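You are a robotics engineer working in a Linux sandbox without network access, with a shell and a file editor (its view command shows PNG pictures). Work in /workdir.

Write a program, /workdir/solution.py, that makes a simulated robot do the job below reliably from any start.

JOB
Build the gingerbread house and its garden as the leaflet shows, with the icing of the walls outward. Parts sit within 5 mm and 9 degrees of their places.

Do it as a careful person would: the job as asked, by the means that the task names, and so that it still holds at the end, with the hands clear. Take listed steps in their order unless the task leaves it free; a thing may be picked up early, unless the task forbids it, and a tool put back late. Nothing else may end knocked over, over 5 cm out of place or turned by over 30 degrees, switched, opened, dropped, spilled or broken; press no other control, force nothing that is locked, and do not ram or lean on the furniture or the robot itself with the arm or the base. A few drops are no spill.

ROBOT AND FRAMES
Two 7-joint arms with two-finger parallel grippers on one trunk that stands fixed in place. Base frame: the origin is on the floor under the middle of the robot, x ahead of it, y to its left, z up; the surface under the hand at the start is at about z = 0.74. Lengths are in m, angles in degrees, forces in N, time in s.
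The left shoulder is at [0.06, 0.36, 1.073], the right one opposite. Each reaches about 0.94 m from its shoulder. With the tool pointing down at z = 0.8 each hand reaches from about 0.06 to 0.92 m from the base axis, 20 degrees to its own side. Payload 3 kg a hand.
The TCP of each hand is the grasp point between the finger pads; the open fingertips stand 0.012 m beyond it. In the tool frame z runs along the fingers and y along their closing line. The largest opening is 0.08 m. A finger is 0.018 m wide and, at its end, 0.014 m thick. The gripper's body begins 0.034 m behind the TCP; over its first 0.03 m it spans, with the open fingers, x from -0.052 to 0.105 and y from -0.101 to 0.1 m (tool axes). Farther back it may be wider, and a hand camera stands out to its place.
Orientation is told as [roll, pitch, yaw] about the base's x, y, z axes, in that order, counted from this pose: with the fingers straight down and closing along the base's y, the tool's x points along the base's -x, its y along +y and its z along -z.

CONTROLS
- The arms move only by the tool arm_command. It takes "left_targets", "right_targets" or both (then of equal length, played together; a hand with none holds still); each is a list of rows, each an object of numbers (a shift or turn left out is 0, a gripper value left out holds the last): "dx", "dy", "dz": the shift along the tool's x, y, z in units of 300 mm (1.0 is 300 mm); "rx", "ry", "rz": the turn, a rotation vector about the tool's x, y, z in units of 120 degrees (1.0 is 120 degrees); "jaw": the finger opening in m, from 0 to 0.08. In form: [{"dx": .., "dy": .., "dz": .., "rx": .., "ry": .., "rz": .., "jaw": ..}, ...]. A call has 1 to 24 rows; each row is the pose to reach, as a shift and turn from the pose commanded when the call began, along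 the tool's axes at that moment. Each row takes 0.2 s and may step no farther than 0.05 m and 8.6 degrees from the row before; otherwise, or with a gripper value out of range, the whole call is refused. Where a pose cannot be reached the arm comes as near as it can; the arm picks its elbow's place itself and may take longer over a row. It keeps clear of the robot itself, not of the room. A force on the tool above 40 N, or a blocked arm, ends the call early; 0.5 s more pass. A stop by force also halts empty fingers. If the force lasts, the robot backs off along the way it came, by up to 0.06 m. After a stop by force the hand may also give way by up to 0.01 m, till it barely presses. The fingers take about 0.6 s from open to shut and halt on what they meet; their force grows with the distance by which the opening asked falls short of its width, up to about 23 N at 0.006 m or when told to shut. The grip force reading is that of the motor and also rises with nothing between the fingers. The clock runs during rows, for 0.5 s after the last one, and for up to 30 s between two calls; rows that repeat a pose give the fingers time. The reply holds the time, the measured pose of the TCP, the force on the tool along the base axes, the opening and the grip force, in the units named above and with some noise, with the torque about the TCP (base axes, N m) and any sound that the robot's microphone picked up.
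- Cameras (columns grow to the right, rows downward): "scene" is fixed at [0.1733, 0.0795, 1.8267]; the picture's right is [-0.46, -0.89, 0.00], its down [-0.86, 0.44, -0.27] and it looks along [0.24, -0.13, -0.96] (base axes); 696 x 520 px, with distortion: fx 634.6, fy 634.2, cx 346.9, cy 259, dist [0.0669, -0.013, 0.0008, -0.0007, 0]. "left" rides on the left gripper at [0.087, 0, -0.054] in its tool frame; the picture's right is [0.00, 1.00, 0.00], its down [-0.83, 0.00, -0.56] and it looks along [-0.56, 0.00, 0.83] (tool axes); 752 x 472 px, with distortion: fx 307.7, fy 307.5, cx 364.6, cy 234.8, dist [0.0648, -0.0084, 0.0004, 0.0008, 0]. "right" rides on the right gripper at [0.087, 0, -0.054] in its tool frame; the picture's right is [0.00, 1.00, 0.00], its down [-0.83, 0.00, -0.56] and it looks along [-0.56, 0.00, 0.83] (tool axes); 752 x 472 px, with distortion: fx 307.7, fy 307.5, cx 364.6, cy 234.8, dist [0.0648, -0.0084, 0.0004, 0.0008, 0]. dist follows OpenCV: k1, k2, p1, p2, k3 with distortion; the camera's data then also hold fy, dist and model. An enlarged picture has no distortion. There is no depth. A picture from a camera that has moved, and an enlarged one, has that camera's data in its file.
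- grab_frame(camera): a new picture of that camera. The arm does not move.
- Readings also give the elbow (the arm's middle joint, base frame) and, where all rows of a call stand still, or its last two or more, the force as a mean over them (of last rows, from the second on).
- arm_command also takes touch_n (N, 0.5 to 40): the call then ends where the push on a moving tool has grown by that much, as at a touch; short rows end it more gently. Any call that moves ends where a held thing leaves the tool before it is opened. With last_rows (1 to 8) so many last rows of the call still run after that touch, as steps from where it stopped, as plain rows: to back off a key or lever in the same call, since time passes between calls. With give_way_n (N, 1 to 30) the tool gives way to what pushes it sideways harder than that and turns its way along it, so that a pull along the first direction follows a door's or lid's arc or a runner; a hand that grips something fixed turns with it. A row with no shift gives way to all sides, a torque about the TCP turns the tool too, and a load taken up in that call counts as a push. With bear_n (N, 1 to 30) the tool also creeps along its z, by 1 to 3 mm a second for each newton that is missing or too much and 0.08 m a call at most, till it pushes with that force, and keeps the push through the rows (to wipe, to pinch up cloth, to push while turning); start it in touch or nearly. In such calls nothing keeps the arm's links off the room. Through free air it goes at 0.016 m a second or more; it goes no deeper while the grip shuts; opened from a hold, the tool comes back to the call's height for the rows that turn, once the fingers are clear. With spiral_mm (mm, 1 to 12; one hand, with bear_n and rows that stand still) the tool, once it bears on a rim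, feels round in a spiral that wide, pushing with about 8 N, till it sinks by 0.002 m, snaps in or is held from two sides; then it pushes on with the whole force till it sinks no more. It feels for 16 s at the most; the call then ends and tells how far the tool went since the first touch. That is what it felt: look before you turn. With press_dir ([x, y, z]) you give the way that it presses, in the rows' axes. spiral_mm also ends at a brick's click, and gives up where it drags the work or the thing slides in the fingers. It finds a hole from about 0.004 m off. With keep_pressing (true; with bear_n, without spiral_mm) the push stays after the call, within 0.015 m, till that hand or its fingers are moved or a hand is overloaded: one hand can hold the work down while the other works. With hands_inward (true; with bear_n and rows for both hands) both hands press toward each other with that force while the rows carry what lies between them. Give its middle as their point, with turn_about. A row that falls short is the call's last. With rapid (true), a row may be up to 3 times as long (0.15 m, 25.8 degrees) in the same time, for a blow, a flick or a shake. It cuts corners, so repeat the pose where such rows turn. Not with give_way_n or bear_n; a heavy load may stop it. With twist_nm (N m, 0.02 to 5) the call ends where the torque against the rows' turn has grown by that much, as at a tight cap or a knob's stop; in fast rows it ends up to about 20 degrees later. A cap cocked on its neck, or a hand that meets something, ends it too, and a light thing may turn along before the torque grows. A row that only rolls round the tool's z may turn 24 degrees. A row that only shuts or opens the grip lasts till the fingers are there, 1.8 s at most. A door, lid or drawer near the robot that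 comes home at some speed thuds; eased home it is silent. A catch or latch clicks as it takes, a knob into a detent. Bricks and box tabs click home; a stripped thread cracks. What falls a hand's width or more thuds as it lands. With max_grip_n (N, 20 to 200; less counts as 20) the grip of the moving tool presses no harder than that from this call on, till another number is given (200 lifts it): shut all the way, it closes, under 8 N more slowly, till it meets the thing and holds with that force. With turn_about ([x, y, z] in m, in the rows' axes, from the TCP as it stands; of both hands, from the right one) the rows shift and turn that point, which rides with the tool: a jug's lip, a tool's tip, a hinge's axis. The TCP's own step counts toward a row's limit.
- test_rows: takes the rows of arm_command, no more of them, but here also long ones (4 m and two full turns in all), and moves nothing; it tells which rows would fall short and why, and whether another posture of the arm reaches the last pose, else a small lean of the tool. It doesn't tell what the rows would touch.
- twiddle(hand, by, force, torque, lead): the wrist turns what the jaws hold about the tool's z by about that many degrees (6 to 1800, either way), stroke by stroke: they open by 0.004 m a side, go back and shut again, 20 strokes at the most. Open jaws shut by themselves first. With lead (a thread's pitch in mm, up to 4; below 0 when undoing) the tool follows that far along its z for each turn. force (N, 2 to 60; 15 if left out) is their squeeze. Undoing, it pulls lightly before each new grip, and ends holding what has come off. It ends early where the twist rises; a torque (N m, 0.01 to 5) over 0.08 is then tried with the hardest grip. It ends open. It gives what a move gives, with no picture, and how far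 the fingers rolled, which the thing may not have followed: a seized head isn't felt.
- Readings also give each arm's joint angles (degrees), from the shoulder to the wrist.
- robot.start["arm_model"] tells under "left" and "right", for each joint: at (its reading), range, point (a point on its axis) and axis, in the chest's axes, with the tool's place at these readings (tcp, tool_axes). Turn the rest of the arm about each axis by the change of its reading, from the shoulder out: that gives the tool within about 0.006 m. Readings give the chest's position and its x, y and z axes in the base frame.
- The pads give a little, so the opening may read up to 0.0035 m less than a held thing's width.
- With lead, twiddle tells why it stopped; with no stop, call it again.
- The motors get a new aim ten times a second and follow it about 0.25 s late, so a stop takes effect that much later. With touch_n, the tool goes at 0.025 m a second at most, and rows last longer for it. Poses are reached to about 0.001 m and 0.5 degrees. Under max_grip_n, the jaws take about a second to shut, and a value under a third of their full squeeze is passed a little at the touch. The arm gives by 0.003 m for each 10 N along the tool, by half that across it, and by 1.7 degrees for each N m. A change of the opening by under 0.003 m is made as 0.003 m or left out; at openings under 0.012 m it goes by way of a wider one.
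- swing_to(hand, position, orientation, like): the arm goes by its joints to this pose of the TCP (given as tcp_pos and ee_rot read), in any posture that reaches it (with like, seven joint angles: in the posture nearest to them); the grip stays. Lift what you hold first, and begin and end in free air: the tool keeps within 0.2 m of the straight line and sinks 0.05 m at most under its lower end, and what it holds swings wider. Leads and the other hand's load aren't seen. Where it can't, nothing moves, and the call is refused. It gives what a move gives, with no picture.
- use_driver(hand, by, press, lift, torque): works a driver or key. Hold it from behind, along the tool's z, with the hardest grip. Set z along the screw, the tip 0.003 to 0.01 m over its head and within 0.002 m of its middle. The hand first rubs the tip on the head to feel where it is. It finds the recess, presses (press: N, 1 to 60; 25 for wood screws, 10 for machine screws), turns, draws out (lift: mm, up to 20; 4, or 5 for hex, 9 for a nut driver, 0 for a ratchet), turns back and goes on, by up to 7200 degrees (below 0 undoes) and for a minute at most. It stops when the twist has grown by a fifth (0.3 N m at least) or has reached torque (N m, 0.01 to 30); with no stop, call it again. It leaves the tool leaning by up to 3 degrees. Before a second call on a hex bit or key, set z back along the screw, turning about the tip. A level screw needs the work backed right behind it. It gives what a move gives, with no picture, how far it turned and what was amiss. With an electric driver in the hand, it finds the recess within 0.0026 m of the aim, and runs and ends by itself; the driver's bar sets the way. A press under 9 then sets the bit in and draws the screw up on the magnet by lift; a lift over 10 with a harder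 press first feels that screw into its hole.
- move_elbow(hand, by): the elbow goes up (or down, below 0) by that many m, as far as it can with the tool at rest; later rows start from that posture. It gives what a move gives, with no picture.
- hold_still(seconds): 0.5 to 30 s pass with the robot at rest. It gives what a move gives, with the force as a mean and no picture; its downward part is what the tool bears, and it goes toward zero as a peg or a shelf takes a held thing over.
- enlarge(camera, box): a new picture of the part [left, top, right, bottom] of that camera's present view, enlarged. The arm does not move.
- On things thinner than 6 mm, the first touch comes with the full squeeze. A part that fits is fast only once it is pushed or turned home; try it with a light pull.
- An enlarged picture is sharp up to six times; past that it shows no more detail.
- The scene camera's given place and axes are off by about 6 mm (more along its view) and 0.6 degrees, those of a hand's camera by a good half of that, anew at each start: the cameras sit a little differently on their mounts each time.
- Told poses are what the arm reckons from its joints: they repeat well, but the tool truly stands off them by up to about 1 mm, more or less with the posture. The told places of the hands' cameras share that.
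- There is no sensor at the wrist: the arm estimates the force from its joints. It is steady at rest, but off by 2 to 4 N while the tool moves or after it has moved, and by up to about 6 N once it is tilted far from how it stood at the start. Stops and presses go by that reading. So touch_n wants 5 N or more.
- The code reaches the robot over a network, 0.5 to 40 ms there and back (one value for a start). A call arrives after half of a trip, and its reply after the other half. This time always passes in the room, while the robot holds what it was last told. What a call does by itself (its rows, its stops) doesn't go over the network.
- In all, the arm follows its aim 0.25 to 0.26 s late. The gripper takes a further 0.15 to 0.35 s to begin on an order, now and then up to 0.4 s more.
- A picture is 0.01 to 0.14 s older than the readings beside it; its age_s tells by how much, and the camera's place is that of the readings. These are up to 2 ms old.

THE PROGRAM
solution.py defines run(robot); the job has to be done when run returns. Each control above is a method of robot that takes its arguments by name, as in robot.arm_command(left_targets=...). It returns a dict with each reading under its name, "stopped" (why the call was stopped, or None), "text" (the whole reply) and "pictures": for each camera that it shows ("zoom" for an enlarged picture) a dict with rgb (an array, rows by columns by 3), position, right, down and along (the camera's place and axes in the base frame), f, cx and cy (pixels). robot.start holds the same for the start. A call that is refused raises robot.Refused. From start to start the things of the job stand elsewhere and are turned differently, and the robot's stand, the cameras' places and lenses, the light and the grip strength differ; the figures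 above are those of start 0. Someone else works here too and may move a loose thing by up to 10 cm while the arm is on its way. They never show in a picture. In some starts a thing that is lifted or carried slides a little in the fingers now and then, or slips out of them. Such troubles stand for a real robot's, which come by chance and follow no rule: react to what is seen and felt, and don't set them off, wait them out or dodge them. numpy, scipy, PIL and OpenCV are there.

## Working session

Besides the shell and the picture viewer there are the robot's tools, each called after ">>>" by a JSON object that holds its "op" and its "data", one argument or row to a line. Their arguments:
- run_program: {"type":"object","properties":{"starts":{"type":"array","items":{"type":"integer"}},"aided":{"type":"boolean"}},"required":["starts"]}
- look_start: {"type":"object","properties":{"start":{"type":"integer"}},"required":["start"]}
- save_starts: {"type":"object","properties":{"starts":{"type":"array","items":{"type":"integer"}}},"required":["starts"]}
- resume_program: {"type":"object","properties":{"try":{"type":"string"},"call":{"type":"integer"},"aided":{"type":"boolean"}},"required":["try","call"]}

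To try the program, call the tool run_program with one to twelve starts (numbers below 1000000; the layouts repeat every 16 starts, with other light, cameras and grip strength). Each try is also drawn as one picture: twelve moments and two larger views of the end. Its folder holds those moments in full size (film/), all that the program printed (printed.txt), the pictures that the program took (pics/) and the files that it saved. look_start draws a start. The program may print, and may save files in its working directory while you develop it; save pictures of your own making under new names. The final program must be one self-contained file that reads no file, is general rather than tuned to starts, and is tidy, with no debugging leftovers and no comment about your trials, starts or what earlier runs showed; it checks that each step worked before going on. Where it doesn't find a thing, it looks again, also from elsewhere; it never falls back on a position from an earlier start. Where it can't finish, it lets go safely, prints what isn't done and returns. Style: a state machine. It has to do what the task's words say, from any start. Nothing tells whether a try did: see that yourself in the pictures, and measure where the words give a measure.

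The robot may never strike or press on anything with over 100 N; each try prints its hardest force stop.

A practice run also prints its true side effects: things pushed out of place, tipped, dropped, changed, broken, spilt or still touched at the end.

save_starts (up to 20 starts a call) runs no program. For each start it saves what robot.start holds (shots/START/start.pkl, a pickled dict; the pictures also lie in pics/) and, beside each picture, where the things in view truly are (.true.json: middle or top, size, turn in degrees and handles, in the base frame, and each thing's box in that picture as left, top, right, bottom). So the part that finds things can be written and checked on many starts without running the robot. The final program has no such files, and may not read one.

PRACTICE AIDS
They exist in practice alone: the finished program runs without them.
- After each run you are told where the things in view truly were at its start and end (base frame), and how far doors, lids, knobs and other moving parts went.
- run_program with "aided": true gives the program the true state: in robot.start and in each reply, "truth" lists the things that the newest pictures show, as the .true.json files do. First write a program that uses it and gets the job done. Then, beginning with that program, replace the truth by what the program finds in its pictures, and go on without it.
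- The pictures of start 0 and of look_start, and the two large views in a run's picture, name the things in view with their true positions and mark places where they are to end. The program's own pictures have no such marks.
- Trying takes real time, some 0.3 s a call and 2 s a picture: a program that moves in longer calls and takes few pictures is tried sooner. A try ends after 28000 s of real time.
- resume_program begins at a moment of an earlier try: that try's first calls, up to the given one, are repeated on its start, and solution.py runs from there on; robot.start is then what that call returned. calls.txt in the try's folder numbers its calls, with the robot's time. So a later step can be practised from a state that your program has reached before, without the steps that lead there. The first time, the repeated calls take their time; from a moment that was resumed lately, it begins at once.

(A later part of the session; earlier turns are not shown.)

```bash
cd /workdir && sed -n 418,460p dev/src/70_job.py; cat dev/src/40_parts.py dev/src/50_arm.py
```

```text
        """After a setback: tries again with the part if it is still held, or puts it back; else begins the step anew."""
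        arm = self.arm
        if not self.surveyed:
            return State.SURVEY if self.setbacks < 3 else State.PARK
        if arm and arm.load and arm.gripping():
            if self.height and norm((arm.tool @ arm.held - self.seat_pose)[:2, 3]) < 15:
                arm.move(raised(arm.tool, max(self.tool_at(self.height)[2, 3] - arm.tool[2, 3], 0)), 3)
            if self.route.target is not self.origin and (self.seatings >= 5 or self.setbacks >= self.PATIENCE):
                arm.mishaps.append(self.route.pick.tool)
                self.route, self.seatings = self.route._replace(target=self.origin, relay=None), 0
            return State.HAND_OVER if self.route.relay else State.CARRY
        if arm and arm.load:
            self.part.pose = None
        if arm and (arm.load or arm.tool[2, 3] < self.world.table + 160):
            self.open_and_rise()
        return State.CHOOSE if self.step else State.INSPECT

    def let_go(self):
        """Lowers what is still held until it touches something, and leaves it there."""
        if self.arm and self.arm.load:
            self.arm.glide(raised(self.arm.tool, self.world.table + 15 - self.arm.tool[2, 3]), 3, touch=6)
            self.open_and_rise()
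        return State.PARK

    def park(self):
        for arm in self.world.arms:
            self.world.park(arm)
        return State.DONE


def run(robot):
    Job(robot).run()


# ---------------------------------------------------------------------------------------- parts

Hold = namedtuple("Hold", "tool width cost")
Kind = namedtuple("Kind", "name shape holds spins depth drops rests slants", defaults=((),))
Step = namedtuple("Step", "kind goal entry_turn aside", defaults=(0, 0))


def distance_to(bodies, points):
    """How far the points stay from the bodies, at the least; below zero where they reach into them."""
    return min((moved(inverse(body.pose), points) @ planes[:, :3].T + planes[:, 3]).max(1).min()
               for body in bodies for planes in body.shape.planes)


def hand_bodies(tool, opening):
    return [Body(PALM, tool)] + [Body(FINGER, tool @ side @ frame((0, opening / 2, 0))) for side in (np.eye(4), HALF_TURN)]


def holds(shape, width, places, tilts=(0,), plane=np.eye(4), contact=None):
    """Poses of the tool in the part's frame, closing along the y of the plane.

    Places are (x, z, cost) in that plane.  With a line of contact, a hold costs more the less of it the pads cover.
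    """
    found = []
    for (x, z, cost), tilt, side in itertools.product(places, tilts, (np.eye(4), HALF_TURN)):
        tool = plane @ frame((x, 0, z), ry=tilt) @ DOWN @ side
        covered = 12.0
        if contact is not None:
            line = moved(inverse(tool) @ plane, np.linspace(*contact, 21))
            covered = ((np.abs(line[:, 0]) < 8.5) & (np.abs(line[:, 2] - 2.5) < 9)).mean() * norm(line[0] - line[-1])
        palm, *fingers = hand_bodies(tool, width + 5)
        if covered > 3.5 and distance_to([palm], shape.skin) > 5 and distance_to(fingers, shape.skin) > 1:
            found.append(Hold(tool, width, cost + 2.5 * ramp(covered, 10, 3)))
    return found


def both_ways(shape, width, places, tilts, plane, contact=None):
    """Like holds, and the same mirrored in x."""
    return [hold for sign in (1, -1) for hold in holds(
        shape, width, [(sign * x, z, cost) for x, z, cost in places], [sign * tilt for tilt in tilts], plane, contact)]


def resting(shape, tilt):
    """The pose in which the shape, tilted about its y, touches the ground."""
    return frame((0, 0, -moved(frame(ry=tilt), shape.corners)[:, 2].min()), ry=tilt)


def gumdrop_kind(name, shape):
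    """A gumdrop that is let go at one of its slants falls on its foot, or else on its side."""
    axis = ((0, 0, 1), (0, 0, 16))
    grips = (holds(shape, 17.5, [(x, z, x / 8) for x in (0, 4) for z in (15, 18, 21)], (0,), contact=axis)
             + holds(shape, 17.5, [(x, z, x / 20) for x in (0, 4, 7) for z in (15, 18, 21)], (20, 30, 36, 42, 48), contact=axis)
             + holds(shape, 17.5, [(7.5, z, 0.3) for z in (9, 12, 15)], (42, 48, 55, 62, 70, 90, 135), contact=axis)
             + holds(shape, 17.5, [(9.5, 14, 0.8)], (55, 62, 70), contact=axis)
             + holds(shape, 17.5, [(0, 2, 0.5), (4, 2, 1)], (135, 155, 180), contact=axis)
             + holds(shape, 20, [(x, 6, 1) for x in (0, 4)], plane=frame((0, 0, 10), rx=90)))
    return Kind(name, shape, grips, shape.spins, 6, ((0.8, 0), (2, 0.3), (3.5, 1.5)),
                [resting(shape, tilt) for tilt in (0, 91.8, 180)], [resting(shape, tilt) for tilt in (24, 91.8, 130)])


ONE_WAY = np.eye(4)[None]
ACROSS = frame(rz=90)
SLOT_DROPS = ((1.5, 0), (5, 0.3), (8, 0.8))
RETURN_DROPS = ((0.8, 0), (4, 1), (8, 2))
LYING_PLATE = (frame((0, 0, 4), rx=90), frame((0, 0, 4), rx=-90))


def plate_kind(name, shape, heights, foot, tilts=(0,), spins=ONE_WAY, depth=14, drops=SLOT_DROPS):
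    """A plate is held by its faces at one of the heights; if it has fallen over, by its foot's width and height."""
    grips = holds(shape, 8, [(0, z, 0.4 * rank) for rank, z in enumerate(heights)], tilts)
    grips += both_ways(shape, foot[0], [(9.5, foot[1], 0), (11, foot[1], 1.5)], (90,), ACROSS)
    return Kind(name, shape, grips, spins, depth, drops, LYING_PLATE)


FRONT_GABLE = plate_kind("front gable", GABLE, (70, 76), (60, -11.5), (0, 15, -15))
BACK_GABLE = FRONT_GABLE._replace(name="back gable")
SIDE_WALL = plate_kind("side wall", WALL, (44, 48, 52), (48, -11.5))
TREE_FOOT = plate_kind("lower tree half", LOWER_TREE, (38, 42, 48), (28, -11.5), (0, 15, -15), LOWER_TREE.spins)
TREE_TOP = plate_kind("upper tree half", UPPER_TREE, (62, 65, 68, 71, 74), (62, 1), (0, 15, -15), UPPER_TREE.spins, 33,
                      ((5, 0), (9, 0.2), (13, 0.4), (17, 0.8), (21, 1.5)))
FENCE_PANEL = plate_kind("fence", FENCE, (18, 22, 26, 29, 32), (44, -11.5), (0, 15, -15, 30, -30, 45, -45))
ROOF_PANEL = Kind("roof panel", ROOF,
                  holds(ROOF, 20, [(0, 22, 0)]) + holds(ROOF, 20, [(0, 22, 1)], plane=ACROSS)
                  + holds(ROOF, 20, [(0, 24, 1.2)], (18, -18, 35, -35)),
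                  ROOF.spins, 0, ((2.0, 0),), (frame(),))
SUGAR_STICK = Kind("sugar stick", STICK,
                   holds(STICK, 14, [(x, z, cost + abs(z) / 25) for x, cost in ((6, 0), (7.5, 0.6), (9, 2))
                                     for z in (0, -20, 20, -40, 40)], (90,))
                   + holds(STICK, 14, [(9.5, z, 1.5 + abs(z) / 25) for z in (0, -20, 20, -40, 40)], (62, 118)),
                   STICK.spins, 0, ((2.5, 0), (4.5, 0.4), (6.5, 1.5)), (frame((0, 0, 7), ry=90),))
CANDY_CANE = Kind("candy cane", CANE,
                  holds(CANE, 9.8, [(4, 48, 0), (8, 54, 0.1), (12, 55, 0.3), (17, 54, 0.5), (12, 60, 0.9)], (0, 15, -15, 30, -30))
                  + both_ways(CANE, 33.8, [(0, 47, 0.5)], (10, 20, 30), frame((12, 0, 0), rz=90))
                  + both_ways(CANE, 33.8, [(8.5, 44, 2), (11.5, 45, 3)], (45, 90), frame((12, 0, 0), rz=90)),
                  ONE_WAY, 14, SLOT_DROPS, (frame((0, 0, 4.9), rx=90), frame((0, 0, 4.9), rx=-90)))
LOLLY = Kind("lollipop", LOLLIPOP,
             holds(LOLLIPOP, 10, [(0, 3, 0), (4, 4, 0.3), (-4, 4, 0.3)], (0, 20, -20, 35, -35, 50, -50, 65, -65, 80, -80))
             + both_ways(LOLLIPOP, 29.3, [(0, 0, 0), (9, 0, 0), (11.7, 1, 0), (11.7, 2.5, 0)], (40, 50, 60, 90), ACROSS,
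                         ((-5, 0, 0), (5, 0, 0)))
             + [hold for turn, aside in ((25, 0), (45, 1), (60, 5)) for sign in (1, -1)
                for hold in both_ways(LOLLIPOP, 29.3, [(9, aside, 0.5 + aside / 4)], (90,), frame(ry=sign * turn) @ ACROSS)]
             + [hold for roll in (79, 90, 101)
                for hold in both_ways(LOLLIPOP, 4.4, [(9.5, z, 1.5) for z in (-27, -38, -48)], (90,), frame(rz=roll))],
             LOLLIPOP.spins, 14, ((0, 0), (4, 1), (8, 2)), (frame((0, 0, 5), rx=90), frame((0, 0, 15), ry=77.2)))
RED_DROP = gumdrop_kind("red gumdrop", RED_GUMDROP)
GREEN_DROP = gumdrop_kind("green gumdrop", GREEN_GUMDROP)

# The steps of the leaflet, in the base's frame: x to the right as seen from the garden, y to the back.
# The icing of a plate is on its -y face.  A side wall comes down askew, since it only just fits between the gables.
# A roof panel is let go a little nearer to the ridge, from where it slides against the lips of the gables.
STEPS = [Step(FRONT_GABLE, frame((0, -16, 0))), Step(BACK_GABLE, frame((0, 76, 0), rz=180)),
         Step(SIDE_WALL, frame((42, 30, 0), rz=90), 28), Step(SIDE_WALL, frame((-42, 30, 0), rz=-90), 28),
         Step(ROOF_PANEL, frame((-30.7, 30, 75.1), ry=-35), aside=2.2),
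         Step(ROOF_PANEL, frame((30.7, 30, 75.1), ry=35), aside=-2.2),
         Step(SUGAR_STICK, frame((0, 30, 102), rx=90)),
         Step(TREE_FOOT, frame((108, 44, 0))), Step(TREE_FOOT, frame((-108, 44, 0))),
         Step(TREE_TOP, frame((108, 44, 0), rz=90)), Step(TREE_TOP, frame((-108, 44, 0), rz=90)),
         Step(LOLLY, frame((-116, -38, 44.3))),
         Step(CANDY_CANE, frame((-62, -52, 0), rz=180)), Step(CANDY_CANE, frame((62, -52, 0))),
         Step(RED_DROP, frame((-21, -52, -6))), Step(GREEN_DROP, frame((21, -52, -6))),
         Step(GREEN_DROP, frame((-21, -90, -6))), Step(RED_DROP, frame((21, -90, -6))),
         Step(FENCE_PANEL, frame((98, -90, 0))), Step(FENCE_PANEL, frame((-98, -90, 0)))]
PEGGED = (CANDY_CANE, LOLLY)

# Where the kit keeps its parts, in the frames of the rack and of the board.  Parts with no place lie loose.
RACK_PARTS = [(FRONT_GABLE, frame((42, 55, 0))), (BACK_GABLE, frame((-42, 110, 0))),
              (TREE_TOP, frame((70, 110, -14))), (TREE_TOP, frame((-70, 55, -14)))]
RACK_PARTS += [(kind, frame((x, y, 0))) for kind, y in ((SIDE_WALL, 0), (TREE_FOOT, -55), (FENCE_PANEL, -110))
               for x in (53, -53)]
BOARD_PARTS = [(CANDY_CANE, frame((-80, -65.5, 0), ry=3)), (CANDY_CANE, frame((56, -65.5, 0), ry=3)),
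               (ROOF_PANEL, None), (ROOF_PANEL, None), (SUGAR_STICK, None), (LOLLY, frame((0, -65.5, 44.8))),
               (RED_DROP, None), (RED_DROP, None), (GREEN_DROP, None), (GREEN_DROP, None)]


class Part(Body):
    """A part of the kit: where it is believed to be, the slab that it stands in and the step that it has done."""

    def __init__(self, kind, slab, pose):
        super().__init__(kind.shape, pose)
        self.kind, self.slab, self.step, self.detours = kind, slab, None, 0

    @property
    def marks(self):
        return moved(self.pose, self.shape.core)

    @property
    def foot(self):
        """The end of the part that goes into a hole; else its middle."""
        return moved(self.pose, (0, 0, self.shape.corners[:, 2].min())) if self.kind.depth else self.centre

    @property
    def mouth(self):
        """The part's axes, at the height of the top of the slab that it stands in."""
        return shifted(self.pose, self.pose[:3, 2] * (self.slab.pose[2, 3] - self.pose[2, 3]))

    @property
    def pegged(self):
        return any(self.kind is kind for kind in PEGGED)


def refine(kind, pose, views, scene, floor):
    """The best fit of a loose part near a pose; where the part could rest flat on the ground, that is preferred."""
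    shape, free = kind.shape, fit(Body(kind.shape, pose), views, scene)
    turn, sink, doubt = (181, 15, 0.2) if shape.radius < 20 else (25, 7, 0.05)
    centre, rests, scores = moved(free.pose, shape.centre), [], [(free.quality - doubt, free)]
    options = [frame(rz=yaw) @ rest for rest in kind.rests for yaw in range(0, 360, 5)]
    for rest in sorted(options, key=lambda option: difference(shape, option, free.pose)[1]):
        if difference(shape, rest, free.pose)[1] < turn and all(difference(shape, rest, old)[1] > 40 for old in rests):
            rests.append(rest)
    for rest, level in itertools.product(rests, np.unique(floor(centre + box((-4, 4), (-4, 4), (0,))))):
        middle = moved(rest, shape.centre)
        if abs(level + middle[2] - centre[2]) < sink:
            rest = shifted(rest, np.r_[centre[:2] - middle[:2], level])
            found = fit(Body(shape, rest), views, scene, (5, 5, 0.6, 0.3, 0.3, 25), (5, 3.5, 2, 1.5),
                        frame(moved(rest, shape.centre)))
            scores.append((found.quality - 0.1 * (rest[2, 2] < -0.9), found))
    return max(scores, key=lambda pair: pair[0])[1]


# ----------------------------------------------------------------------------------------- arms

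class Setback(Exception):
    """A step did not go as planned."""


class Chain:
    """The joints of an arm: where they put the tool, and which of their angles put it at a pose."""

    EASE = np.array([0, 10, 0, 110, 0, 65, -45.0])
    GIVE = np.array([100, 80, 80, 80, 110, 90, 170.0])
    SEEDS = np.array([(q3 / -2, 15, q3, 110, q5, 65, q7) for q3, q5 in ((0, 0), (50, -70), (-50, 70), (30, 70), (-30, -70))
                      for q7 in (-160, -45, 70)])

    def __init__(self, model, chest):
        self.zero = np.array(model["at"])
        self.low, self.high = np.array(model["range"]).T
        self.axes = unit(np.array(model["axis"])) @ chest[:3, :3].T
        self.points = moved(chest, 1000 * np.array(model["point"]))
        self.tool = chest @ told_pose(model["tcp"], model["tool_axes"])
        self.crosses = np.cross(np.eye(3), self.axes[:, None])

    def forward(self, joints):
        """The tool's poses, and the points and axes of the joints, for rows of joint angles."""
        turns = np.radians(joints - self.zero)[..., None, None]
        turns = np.eye(3) + np.sin(turns) * self.crosses + (1 - np.cos(turns)) * (self.crosses @ self.crosses)
        pose, points, axes = np.tile(np.eye(4), (len(joints), 1, 1)), [], []
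        for k in range(7):
            points.append(pose[:, :3, :3] @ self.points[k] + pose[:, :3, 3])
            axes.append(pose[:, :3, :3] @ self.axes[k])
            pose[:, :3, :3] = pose[:, :3, :3] @ turns[:, k]
            pose[:, :3, 3] = points[k] - pose[:, :3, :3] @ self.points[k]
        return pose @ self.tool, np.stack(points, 1), np.stack(axes, 1)

    def strain(self, joints):
        """How awkward each posture is."""
        room = np.minimum(joints - self.low, self.high - joints)
        return (((joints - self.EASE) / self.GIVE) ** 2 + 3 * ramp(room, 28, 0) ** 2).sum(-1)

    def solve(self, goal, joints, relax):
        """Steers rows of joint angles to the pose, easing their strain if told to; also tells which got there."""
        for left in range(30 if relax else 10, -1, -1):
            pose, points, axes = self.forward(joints)
            slopes = np.concatenate([np.cross(axes, pose[:, None, :3, 3] - points) / 300, axes], 2)
            miss = np.c_[(goal[:3, 3] - pose[:, :3, 3]) / 300,
                         Rotation.from_matrix(goal[:3, :3] @ pose[:, :3, :3].transpose(0, 2, 1)).as_rotvec()]
            square = slopes.transpose(0, 2, 1) @ slopes
            drift = np.zeros_like(joints)
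            if relax and left > 4:
                nudge = np.eye(7) * 0.5
                drift = np.clip(6 * (self.strain(joints[:, None] - nudge) - self.strain(joints[:, None] + nudge)), -0.2, 0.2)
            step = np.linalg.solve(square + 0.002 * np.eye(6), miss[..., None] - slopes.transpose(0, 2, 1) @ drift[..., None])
            step = np.degrees((slopes @ step)[..., 0] + drift)
            joints = np.clip(joints + step / np.maximum(np.abs(step).max(1, keepdims=True) / 25, 1), self.low + 3, self.high - 3)
        return joints, (norm(miss) < 0.004) & (np.linalg.eigvalsh(square)[:, 0] > 0.07 ** 2)

    def follow(self, joints, goal):
        """The posture that an arm would come to on a straight way to the goal, or None."""
        joints, reached = self.solve(goal, joints[None], False)
        return joints[0] if reached[0] else None

    def spheres(self, joints):
        """Balls that hold the arm from the elbow to the flange, as centres for each posture, and radii."""
        pose, points, _ = self.forward(joints)
        elbow, wrist = points[:, 3], points[:, 4]
        centres = [elbow + share * (wrist - elbow) for share in (0, 0.25, 0.5, 0.75, 1)]
        centres = np.concatenate([np.stack(centres, 1), moved(pose, [(0, 0, -215), (0, 0, -150)])], 1)
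        return centres, np.array([95, 95, 80, 75, 72, 62, 60.0])


def told_pose(position, axes):
    pose = frame(1000 * np.array(position))
    pose[:3, :3] = Rotation.from_matrix(np.array(axes).T).as_matrix()
    return pose


class Rig:
    """The robot, its latest readings and its two arms."""

    def __init__(self, robot):
        self.robot, self.readings = robot, robot.start
        self.arms = [Arm(self, "left"), Arm(self, "right")]

    def call(self, control, **arguments):
        try:
            reply = getattr(self.robot, control)(**arguments)
        except self.robot.Refused as refusal:
            raise Setback(f"{control} was refused: {refusal}") from refusal
        if "left_tcp_pos" in reply:
            self.readings = reply
        return reply


class Arm:
    """One arm with its gripper and its camera.

    Its load is the part that it holds, at the pose held in the tool's frame.  Its mishaps are the poses
    of the tool at which something has gone wrong in the present step.
    """

    def __init__(self, rig, name):
        self.rig, self.name, self.side = rig, name, 1 if name == "left" else -1
        start = rig.readings
        self.chain = Chain(start["arm_model"][name], told_pose(start["chest position"], start["chest axes"]))
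        self.picture = start["pictures"][name]
        self.shift, self.gain = np.zeros(3), np.ones(3)
        self.load, self.held, self.pinched, self.mishaps = None, None, 0.0, []
        self.mount = inverse(self.tool) @ told_pose(self.picture["position"],
                                                    [self.picture[axis] for axis in ("right", "down", "along")])

    def reading(self, name):
        return np.array(self.rig.readings[f"{self.name}_{name}"], float)

    @property
    def tool(self):
        return frame(1000 * self.reading("tcp_pos") + self.shift, *self.reading("ee_rot")) @ DOWN

    @property
    def joints(self):
        return self.reading("joint angles")

    @property
    def opening(self):
        return 1000 * float(self.reading("grip_width"))

    @property
    def squeeze(self):
        return float(self.reading("gripper_force"))

    @property
    def other(self):
        return self.rig.arms[self.side > 0]

    def command(self, rows, **options):
        return self.rig.call("arm_command", **{f"{self.name}_targets": rows}, **options)["stopped"]

    def grip(self, opening):
        self.command([{"jaw": float(np.clip(opening, 0, 80)) / 1000}] * 3, max_grip_n=20)

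    def pinch(self, width):
        """Closes on a thing of this width just firmly enough to carry it, since most of the parts are soft."""
        self.grip(width - 3.7)
        if self.squeeze < 4:
            self.grip(width - 6.7)
        self.pinched = self.opening

    def gripping(self):
        """Whether something is still between the fingers.  A grip that has gone slack is tightened first."""
        if self.squeeze < 2.5 and self.opening > self.pinched - 2.5:
            self.grip(self.opening - 5)
        return self.squeeze > 1.5 and self.opening > self.pinched - 2.5

    def stands_at(self, goal):
        miss = offset(self.tool, goal)
        return norm(miss[:3]) < 5 and norm(miss[3:]) < 3

    def rows(self, goal, pace, lead=None):
        """The rows of a straight move to the goal; with a lead, the first row goes to that pose."""
        first, last = np.zeros(6) if lead is None else offset(self.tool, lead), offset(self.tool, goal)
        count = int(np.ceil(max(norm((last - first)[:3]) / pace, norm((last - first)[3:]) / 6, 1)))
        steps = np.linspace(first, last, count + 1)[lead is None:] / (300, 300, 300, 120, 120, 120)
        return [dict(zip(("dx", "dy", "dz", "rx", "ry", "rz"), step.tolist())) for step in steps]

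    def glide(self, goal, pace=20.0, touch=None, lead=None):
        """Moves straight to the goal, by pace in each row.  Returns whether nothing stopped it."""
        for _ in range(8):
            rows = self.rows(goal, pace, lead)
            if self.command(rows[:24], **({"touch_n": touch} if touch else {})):
                return False
            if len(rows) <= 24:
                break
            lead = None
        return True

    def move(self, goal, pace=20.0, touch=None):
        """Like glide, where the way should be free."""
        if not (self.glide(goal, pace, touch) and self.stands_at(goal)):
            raise Setback(f"the {self.name} hand was held up")

    def swing(self, joints):
        """Swings to a posture.  Returns whether the robot knew a way there."""
        goal = self.chain.forward(joints[None])[0][0]
        turn = Rotation.from_matrix((goal @ DOWN)[:3, :3]).as_euler("xyz", degrees=True)
        try:
            reply = self.rig.call("swing_to", hand=self.name, position=((goal[:3, 3] - self.shift) / 1000).tolist(),
                                  orientation=turn.tolist(), like=joints.tolist())
        except Setback:
            return False
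        if reply["stopped"]:
            raise Setback(f"the {self.name} arm was stopped: {reply['stopped']}")
        return True

    def camera(self, tool):
        """The camera as it would stand with the tool at a pose."""
        return Camera(self.picture, tool @ self.mount,
                      hand_bodies(tool, self.opening) + hand_bodies(self.other.tool, self.other.opening))

    def look(self, point=None, radius=None):
        """Takes a picture; with a point, an enlarged one that shows the given radius round it."""
        self.rig.call("hold_still", seconds=0.5)
        camera, picture = self.camera(self.tool), None
        if point is not None:
            half = max(radius * camera.focus[0] / norm(point - camera.origin), camera.size[1] / 8)
            half = half * camera.size / camera.size[1]
            if half[1] < camera.size[1] / 2.6:
                middle = np.clip(camera.project(point)[0], half, camera.size - half)
                window = np.r_[middle - half, middle + half].astype(int).tolist()
                picture = self.rig.call("enlarge", camera=self.name, box=window)["pictures"]["zoom"]
        picture = picture or self.rig.call("grab_frame", camera=self.name)["pictures"][self.name]
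        return View(picture, camera.pose, camera.hands, self.gain)
```

```bash
cd /workdir && cat dev/src/60_plan.py
```

```text
# ------------------------------------------------------------------------------------- planning

class Relief:
    """The height of the scene over each square millimetre.  A hand clear of it is also clear on its way up."""

    CORNER, SIZE = np.array([100, -850]), (1700, 950)
    MARGINS = (0.6, 1, 2, 3, 5, 8, 24)

    def __init__(self, bodies, table):
        height = np.full(self.SIZE, table, np.float32)
        for body in bodies:
            for corners, planes in zip(body.shape.pieces, body.shape.planes):
                corners = moved(body.pose, corners)[:, :2] - self.CORNER
                (x0, y0), (x1, y1) = np.clip([corners.min(0), corners.max(0) + 2], 0, self.SIZE[::-1]).astype(int)
                x, y = np.meshgrid(np.arange(x0, x1) + self.CORNER[0], np.arange(y0, y1) + self.CORNER[1])
                enter, leave = crossing(planes, moved(inverse(body.pose), np.stack([x, y, 0 * x], -1)), body.pose[2, :3])
                height[y0:y1, x0:x1] = np.maximum(height[y0:y1, x0:x1], np.where(enter < leave, leave, 0))
        self.levels, grown = [], 0
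        for margin in self.MARGINS:
            for _ in range(grown, int(margin)):
                grown += 1
                height = cv2.dilate(height, cv2.getStructuringElement(cv2.MORPH_RECT if grown % 2 == 0 else cv2.MORPH_CROSS, (3, 3)))
            self.levels.append(height.ravel())

    def clearance(self, points, most=8):
        """For each set of points, the margin by which it stands clear; below zero where it does not."""
        cells = np.clip(points[..., :2] - self.CORNER + 0.5, 0, np.subtract(self.SIZE[::-1], 1)).astype(int)
        cells = cells[..., 1] * self.SIZE[1] + cells[..., 0]
        return np.max([np.minimum((points[..., 2] - level[cells]).min(-1), margin)
                       for margin, level in zip(self.MARGINS, self.levels) if margin <= most], 0)

    def hand_clearance(self, tools, opening):
        """The same for a hand at each of some poses; its body needs more room than its fingers."""
        fingers = np.vstack([moved(body.pose, FINGER.skin) for body in hand_bodies(np.eye(4), opening)[1:]])
        room = self.clearance(moved(tools, np.vstack([fingers[::6], PALM.corners])), 0.6)
        free = room > 0
        if free.any():
            room[free] = np.minimum(self.clearance(moved(tools[free], fingers)),
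                                    self.clearance(moved(tools[free], PALM.skin)) * 1.25 - 2)
        return room


def tightness(room):
    """The cost of passing things at this distance."""
    return np.where(room >= 0.9, 6 / np.maximum(room, 0.9) - 0.75, np.inf)


def backed_off(tool, distance=18.0):
    """The tool drawn back from a grip, as steeply as the open fingers allow."""
    closing = tool[..., :3, 1]
    return shifted(tool, distance * unit(UP - closing * closing[..., 2:]))


# The room left between the part and each open finger, how far the tool stands off the part's middle, and the cost.
# A loose part in a tight place may be gripped off its middle: the fingers nudge it there.
GAPS = ((7, 0, 0), (4, 0, 0.4), (2.5, 0, 1.2))
NUDGES = ((4, 2.8, 1.8), (4, -2.8, 1.8), (3, 4, 3.5), (3, -4, 3.5))

Stance = namedtuple("Stance", "cost tool gap drop joints")
Plan = namedtuple("Plan", "cost arm hold pick target relay", defaults=(None,))
Shove = namedtuple("Shove", "arm stance shift outcome")
Relay = namedtuple("Relay", "tool joints onward")


class Planner:
    """Chooses postures, grips, ways and viewpoints for an arm among the things of a scene."""

    BALL = unit(np.vstack([turned([(1, 0), (0.8, -0.6), (0.4, -0.9)], 8), -UP]))
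    HAND = np.array([(0, -65, -70), (0, 0, -70), (0, 65, -70), (85, 0, -65), (0, 0, 0), (0, 0, 55.0)])
    LIFTS = (0, 35, 70, 110, 160, 220, 290)
    WAYPOINTS = ((430, 330, 1130, 0), (350, 540, 1120, 20), (480, 150, 1120, -45), (480, 300, 1080, 80), (420, 300, 1100, -100))

    def __init__(self, arm, relief):
        self.arm, self.chain, self.relief, self.known = arm, arm.chain, relief, {}
        self.others = None

    def hand_points(self):
        """Points on the hand and on what it holds, in the tool's frame."""
        load = [Body(self.arm.load.kind.shape, self.arm.held)] if self.arm.load else []
        return np.vstack([moved(body.pose, body.shape.skin[::2]) for body in hand_bodies(np.eye(4), self.arm.opening) + load])

    def outline(self, chain, joints):
        """The balls of an arm and of its hand."""
        centres, radii = chain.spheres(joints)
        return (np.concatenate([centres, moved(chain.forward(joints)[0], self.HAND)], 1),
                np.r_[radii, 55, 55, 55, 35, 55, 55])

    def slack(self, joints, of_other=False):
        """By how much the arm in each posture keeps farther than it must off the scene, the trunk and the other arm."""
        centres, radii = self.outline(self.chain, joints)
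        points = (centres[:, :7, None] + radii[:7, None, None] * self.BALL).reshape(len(joints), -1, 3)
        slacks = [self.relief.clearance(points) - 8, (norm(centres[..., :2]) - radii - 130).min(1),
                  (centres[:, 4:, 0] - radii[4:] - 110).min(1)]
        if of_other:
            other = self.arm.other
            others, sizes = self.outline(other.chain, other.joints[None] if self.others is None else self.others)
            slacks.append((norm(centres[:, None, :, None] - others[:, None]) - radii[:, None] - sizes - 25).min((1, 2, 3)))
        return np.minimum(np.array(slacks).T, 0)

    def posture(self, tool, lift=0.0, of_other=False):
        """The cost and the joint angles of the best posture for the pose from which the tool can also rise, or None."""
        joints, reached = self.chain.solve(tool, np.vstack([self.chain.SEEDS, self.arm.joints]), True)
        joints = joints[reached & ~self.slack(joints, of_other).any(1)]
        costs = self.chain.strain(joints) + norm(joints - self.arm.joints) / 400
        for k in np.argsort(costs)[:4]:
            above = self.chain.follow(joints[k], raised(tool, lift)) if lift else joints[k]
            if above is not None:
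                return costs[k] + max(self.chain.strain(above) - self.chain.strain(joints[k]), 0), joints[k]
        return None

    def stances(self, tools, width, drops, gaps, turn=None):
        """The best way to stand at each of these poses of the tool with the fingers open, the cheapest first."""
        tools = tools[(tools[:, 2, 2] < -0.35) & (np.abs(tools[:, 2, 1]) < 0.62)]
        highest = moved(raised(tools, drops[-1][0]), PALM.skin[::9])
        tools = tools[self.relief.clearance(highest, 0.6) > 0]
        least, best = np.full(len(tools), np.inf), {}
        for (drop, drop_cost), (gap, aside, gap_cost) in itertools.product(drops, gaps):
            index = np.flatnonzero(least > drop_cost + gap_cost)
            if not index.size:
                continue
            poses = tools[index] @ frame((0, aside, 0))
            room = self.relief.hand_clearance(raised(poses, drop), width + 2 * gap)
            askew = (np.abs(poses[:, 2, 1]) > 0.08) & (room > 0)
            if askew.any():
                room[askew] = np.minimum(room[askew], self.relief.hand_clearance(
                    backed_off(raised(poses[askew], drop)), width + 2 * gap))
            if turn is not None:
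                room = np.minimum(room, self.relief.hand_clearance(turn @ poses, width))
            for k, pose, cost in zip(index, poses, tightness(room) + drop_cost + gap_cost):
                if cost < least[k]:
                    least[k] = cost
                    best[k] = Stance(cost + (angle(pose[:3, 2], -UP) / 50) ** 2, pose, gap, drop, None)
        return sorted(best.values(), key=lambda stance: stance.cost)

    def best_stance(self, stances, bound=np.inf):
        """The stance that is cheapest with its posture and the mishaps near it counted, or None."""
        best = None
        for stance in stances:
            if stance.cost >= bound:
                break
            tool = raised(stance.tool, stance.drop)
            key = tuple(np.round(np.r_[tool[:3, :3].ravel() * 12, tool[:3, 3] / 60]))
                self.known[key] = self.posture(tool, 90)
            if self.known[key]:
                mishaps = sum(norm(offset(tool, other) / (30, 30, 30, 25, 25, 25)) < 1 for other in self.arm.mishaps)
                cost = stance.cost + 0.5 * self.known[key][0] + 2.5 * mishaps
                joints = self.chain.follow(self.known[key][1], tool) if cost < bound else None
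                if joints is not None and all(self.chain.follow(joints, raised(tool, lift)) is not None for lift in (50, 90)):
                    bound, best = cost, stance._replace(cost=cost, joints=joints)
        return best

    def pickings(self, part):
        """The holds by which the part can be taken where it is, each with its stances."""
        poses, gaps = levelled(part.kind, part.pose) @ part.kind.spins, GAPS if part.slab else GAPS + NUDGES
        found = [(hold, self.stances(poses @ hold.tool, hold.width, ((0, 0),), gaps)) for hold in part.kind.holds]
        return [(hold, stances) for hold, stances in found if stances]

    def placings(self, kind, grip, width, target):
        """The stances for setting down a part that is held with the tool at grip in its frame."""
        tools = levelled(kind, target.pose) @ kind.spins @ grip
        return self.stances(tools, width, target.drops, GAPS, target.entry if target.turn else None)

    def plan(self, kind, pickings, target, bound=np.inf):
        """The cheapest way to bring a part to the target with one of the holds by which it can be taken, or None."""
        options, best = [], None
        for hold, pick in pickings:
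            if hold.cost + pick[0].cost < bound and (place := self.placings(kind, hold.tool, hold.width, target)):
                options.append((hold.cost + pick[0].cost + place[0].cost, hold, pick, place))
        for least, hold, pick, place in sorted(options, key=lambda option: option[0]):
            if least >= bound:
                break
            pick = self.best_stance(pick, bound - hold.cost - place[0].cost)
            place = pick and self.best_stance(place, bound - hold.cost - pick.cost)
            if place:
                bound = hold.cost + pick.cost + place.cost
                best = Plan(bound, self.arm, hold, pick, target)
        return best

    def way(self, origin, goal):
        """From one posture to another: how far to rise first, and the postures before and after the swing; or None."""
        points = self.hand_points()

        def ends(joints):
            tool = self.chain.forward(joints[None])[0][0]
            for lift in self.LIFTS:
                joints = self.chain.follow(joints, raised(tool, lift)) if lift else joints
                if joints is None:
                    return
                if self.relief.clearance(moved(raised(tool, lift), points), 24) >= 18:
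                    yield lift, joints

        least = np.minimum(1.2 * self.slack(origin[None], True), (0, -20, -20, 0))
        for (rise, start), (_, end) in sorted(itertools.product(ends(origin), ends(goal)), key=lambda p: p[0][0] + p[1][0]):
            path = np.linspace(start, end, 5 + int(np.abs(end - start).max() / 2.5))
            if ((self.relief.clearance(moved(self.chain.forward(path)[0], points), 24) >= 15).all()
                    and (self.slack(path, True) >= least).all()):
                return rise, start, end
        return None

    def routes(self, goal):
        """The chains of ways that lead to a posture: the direct one, and those by way of a high pose."""
        if direct := self.way(self.arm.joints, goal):
            yield [direct]
        for x, y, z, yaw in self.WAYPOINTS:
            if via := self.posture(frame((x, y * self.arm.side, z), rz=yaw * self.arm.side) @ DOWN, of_other=True):
                if (second := self.way(via[1], goal)) and (first := self.way(self.arm.joints, via[1])):
                    yield [first, second]

    def legs(self, start, end):
        """The postures at which to break a swing so that the tool keeps near straight lines."""
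        places = self.chain.forward(np.linspace(start, end, 9))[0][:, :3, 3]
        bow = norm(places - np.linspace(places[0], places[-1], 9)).max()
        if bow < 110 and places[:, 2].min() > places[[0, -1], 2].min() - 25 and np.abs(end - start).max() < 130:
            return [end]
        return self.legs(start, (start + end) / 2) + self.legs((start + end) / 2, end)

    def travel(self, goal, route):
        """Brings the tool to the goal: up, across by swings of the joints, and down.  Returns whether it could."""
        for rise, start, end in route:
            if rise:
                self.arm.move(raised(self.arm.tool, rise))
            if not all(self.arm.swing(posture) for posture in self.legs(start, end)):
                return False
        if norm(offset(self.arm.tool, goal)) <= 6:
            return True
        if not self.arm.glide(goal, 5.0, touch=12):
            raise Setback(f"the {self.arm.name} hand met something on its way")
        return self.arm.stands_at(goal)

    def go(self, tool):
        """Travels to a pose in the best posture for it.  Returns whether there was a way."""
        posture = self.posture(tool, of_other=True)
        return bool(posture) and self.visit([(tool, posture[1])])

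    def visit(self, stops):
        """Travels to the first of some poses with postures to which there is a way.  Returns whether there was one."""
        return any(self.travel(tool, route) for tool, joints in stops[:5] for route in self.routes(joints))

    def aimed(self, point, distance, yaw, slant):
        """The tool's pose at which its camera looks at the point, from a slant off the vertical."""
        tool = frame(ry=angle(self.arm.mount[:3, 2], UP) - slant, rz=yaw) @ DOWN
        camera = tool @ self.arm.mount
        return shifted(tool, point - distance * camera[:3, 2] - camera[:3, 3])

    def viewpoints(self, point, distances, slants, worth, yaws=range(0, 360, 30)):
        """Reachable poses for a look at the point, with their postures, the best first by what each camera is worth."""
        tools = np.array([self.aimed(point, *choice) for choice in itertools.product(distances, yaws, slants)])
        tools = tools[self.relief.clearance(moved(tools, self.hand_points()), 24) >= 20]
        costs = [norm(tool[:3, 3] - point) / 250 - worth(self.arm.camera(tool)) for tool in tools]
        found = []
        for k in np.argsort(costs):
            if len(found) > 2 and costs[k] > found[0][0]:
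                break
            if posture := self.posture(tools[k], of_other=True):
                found = sorted(found + [(costs[k] + 0.25 * posture[0], tools[k], posture[1])], key=lambda entry: entry[0])
        return [entry[1:] for entry in found]


def levelled(kind, pose):
    """The pose; of a round part, the one of its equal poses in which its y axis lies level."""
    if len(kind.spins) <= 2 or abs(pose[2, 2]) > 0.99:
        return pose
    return pose @ frame(rz=heading(pose[2, :2]))


class Target:
    """Where to set a part down: its pose, the slab that takes it, how deep it goes in and how high it may be let go.

    A target with a step is the part's place in the house.
    """

    def __init__(self, pose, slab=None, depth=0, drops=((0.8, 0), (2, 1), (4, 2)), step=None):
        self.slab, self.depth, self.drops, self.step = slab, depth, drops, step
        self.local = inverse(slab.pose) @ pose if slab else pose
        self.turn = step.entry_turn if step else 0

    @property
    def pose(self):
        return self.slab.pose @ self.local if self.slab else self.local

    @property
    def mouth(self):
        """The point over the target at the height of its slab's top."""
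        return np.r_[self.pose[:2, 3], self.slab.pose[2, 3]]

    @property
    def entry(self):
        """The motion that lifts the part from its place to where it is turned straight on its way down."""
        middle = frame(self.pose[:3, 3])
        return raised(middle @ frame(rz=self.turn), self.depth + 12) @ inverse(middle)
```

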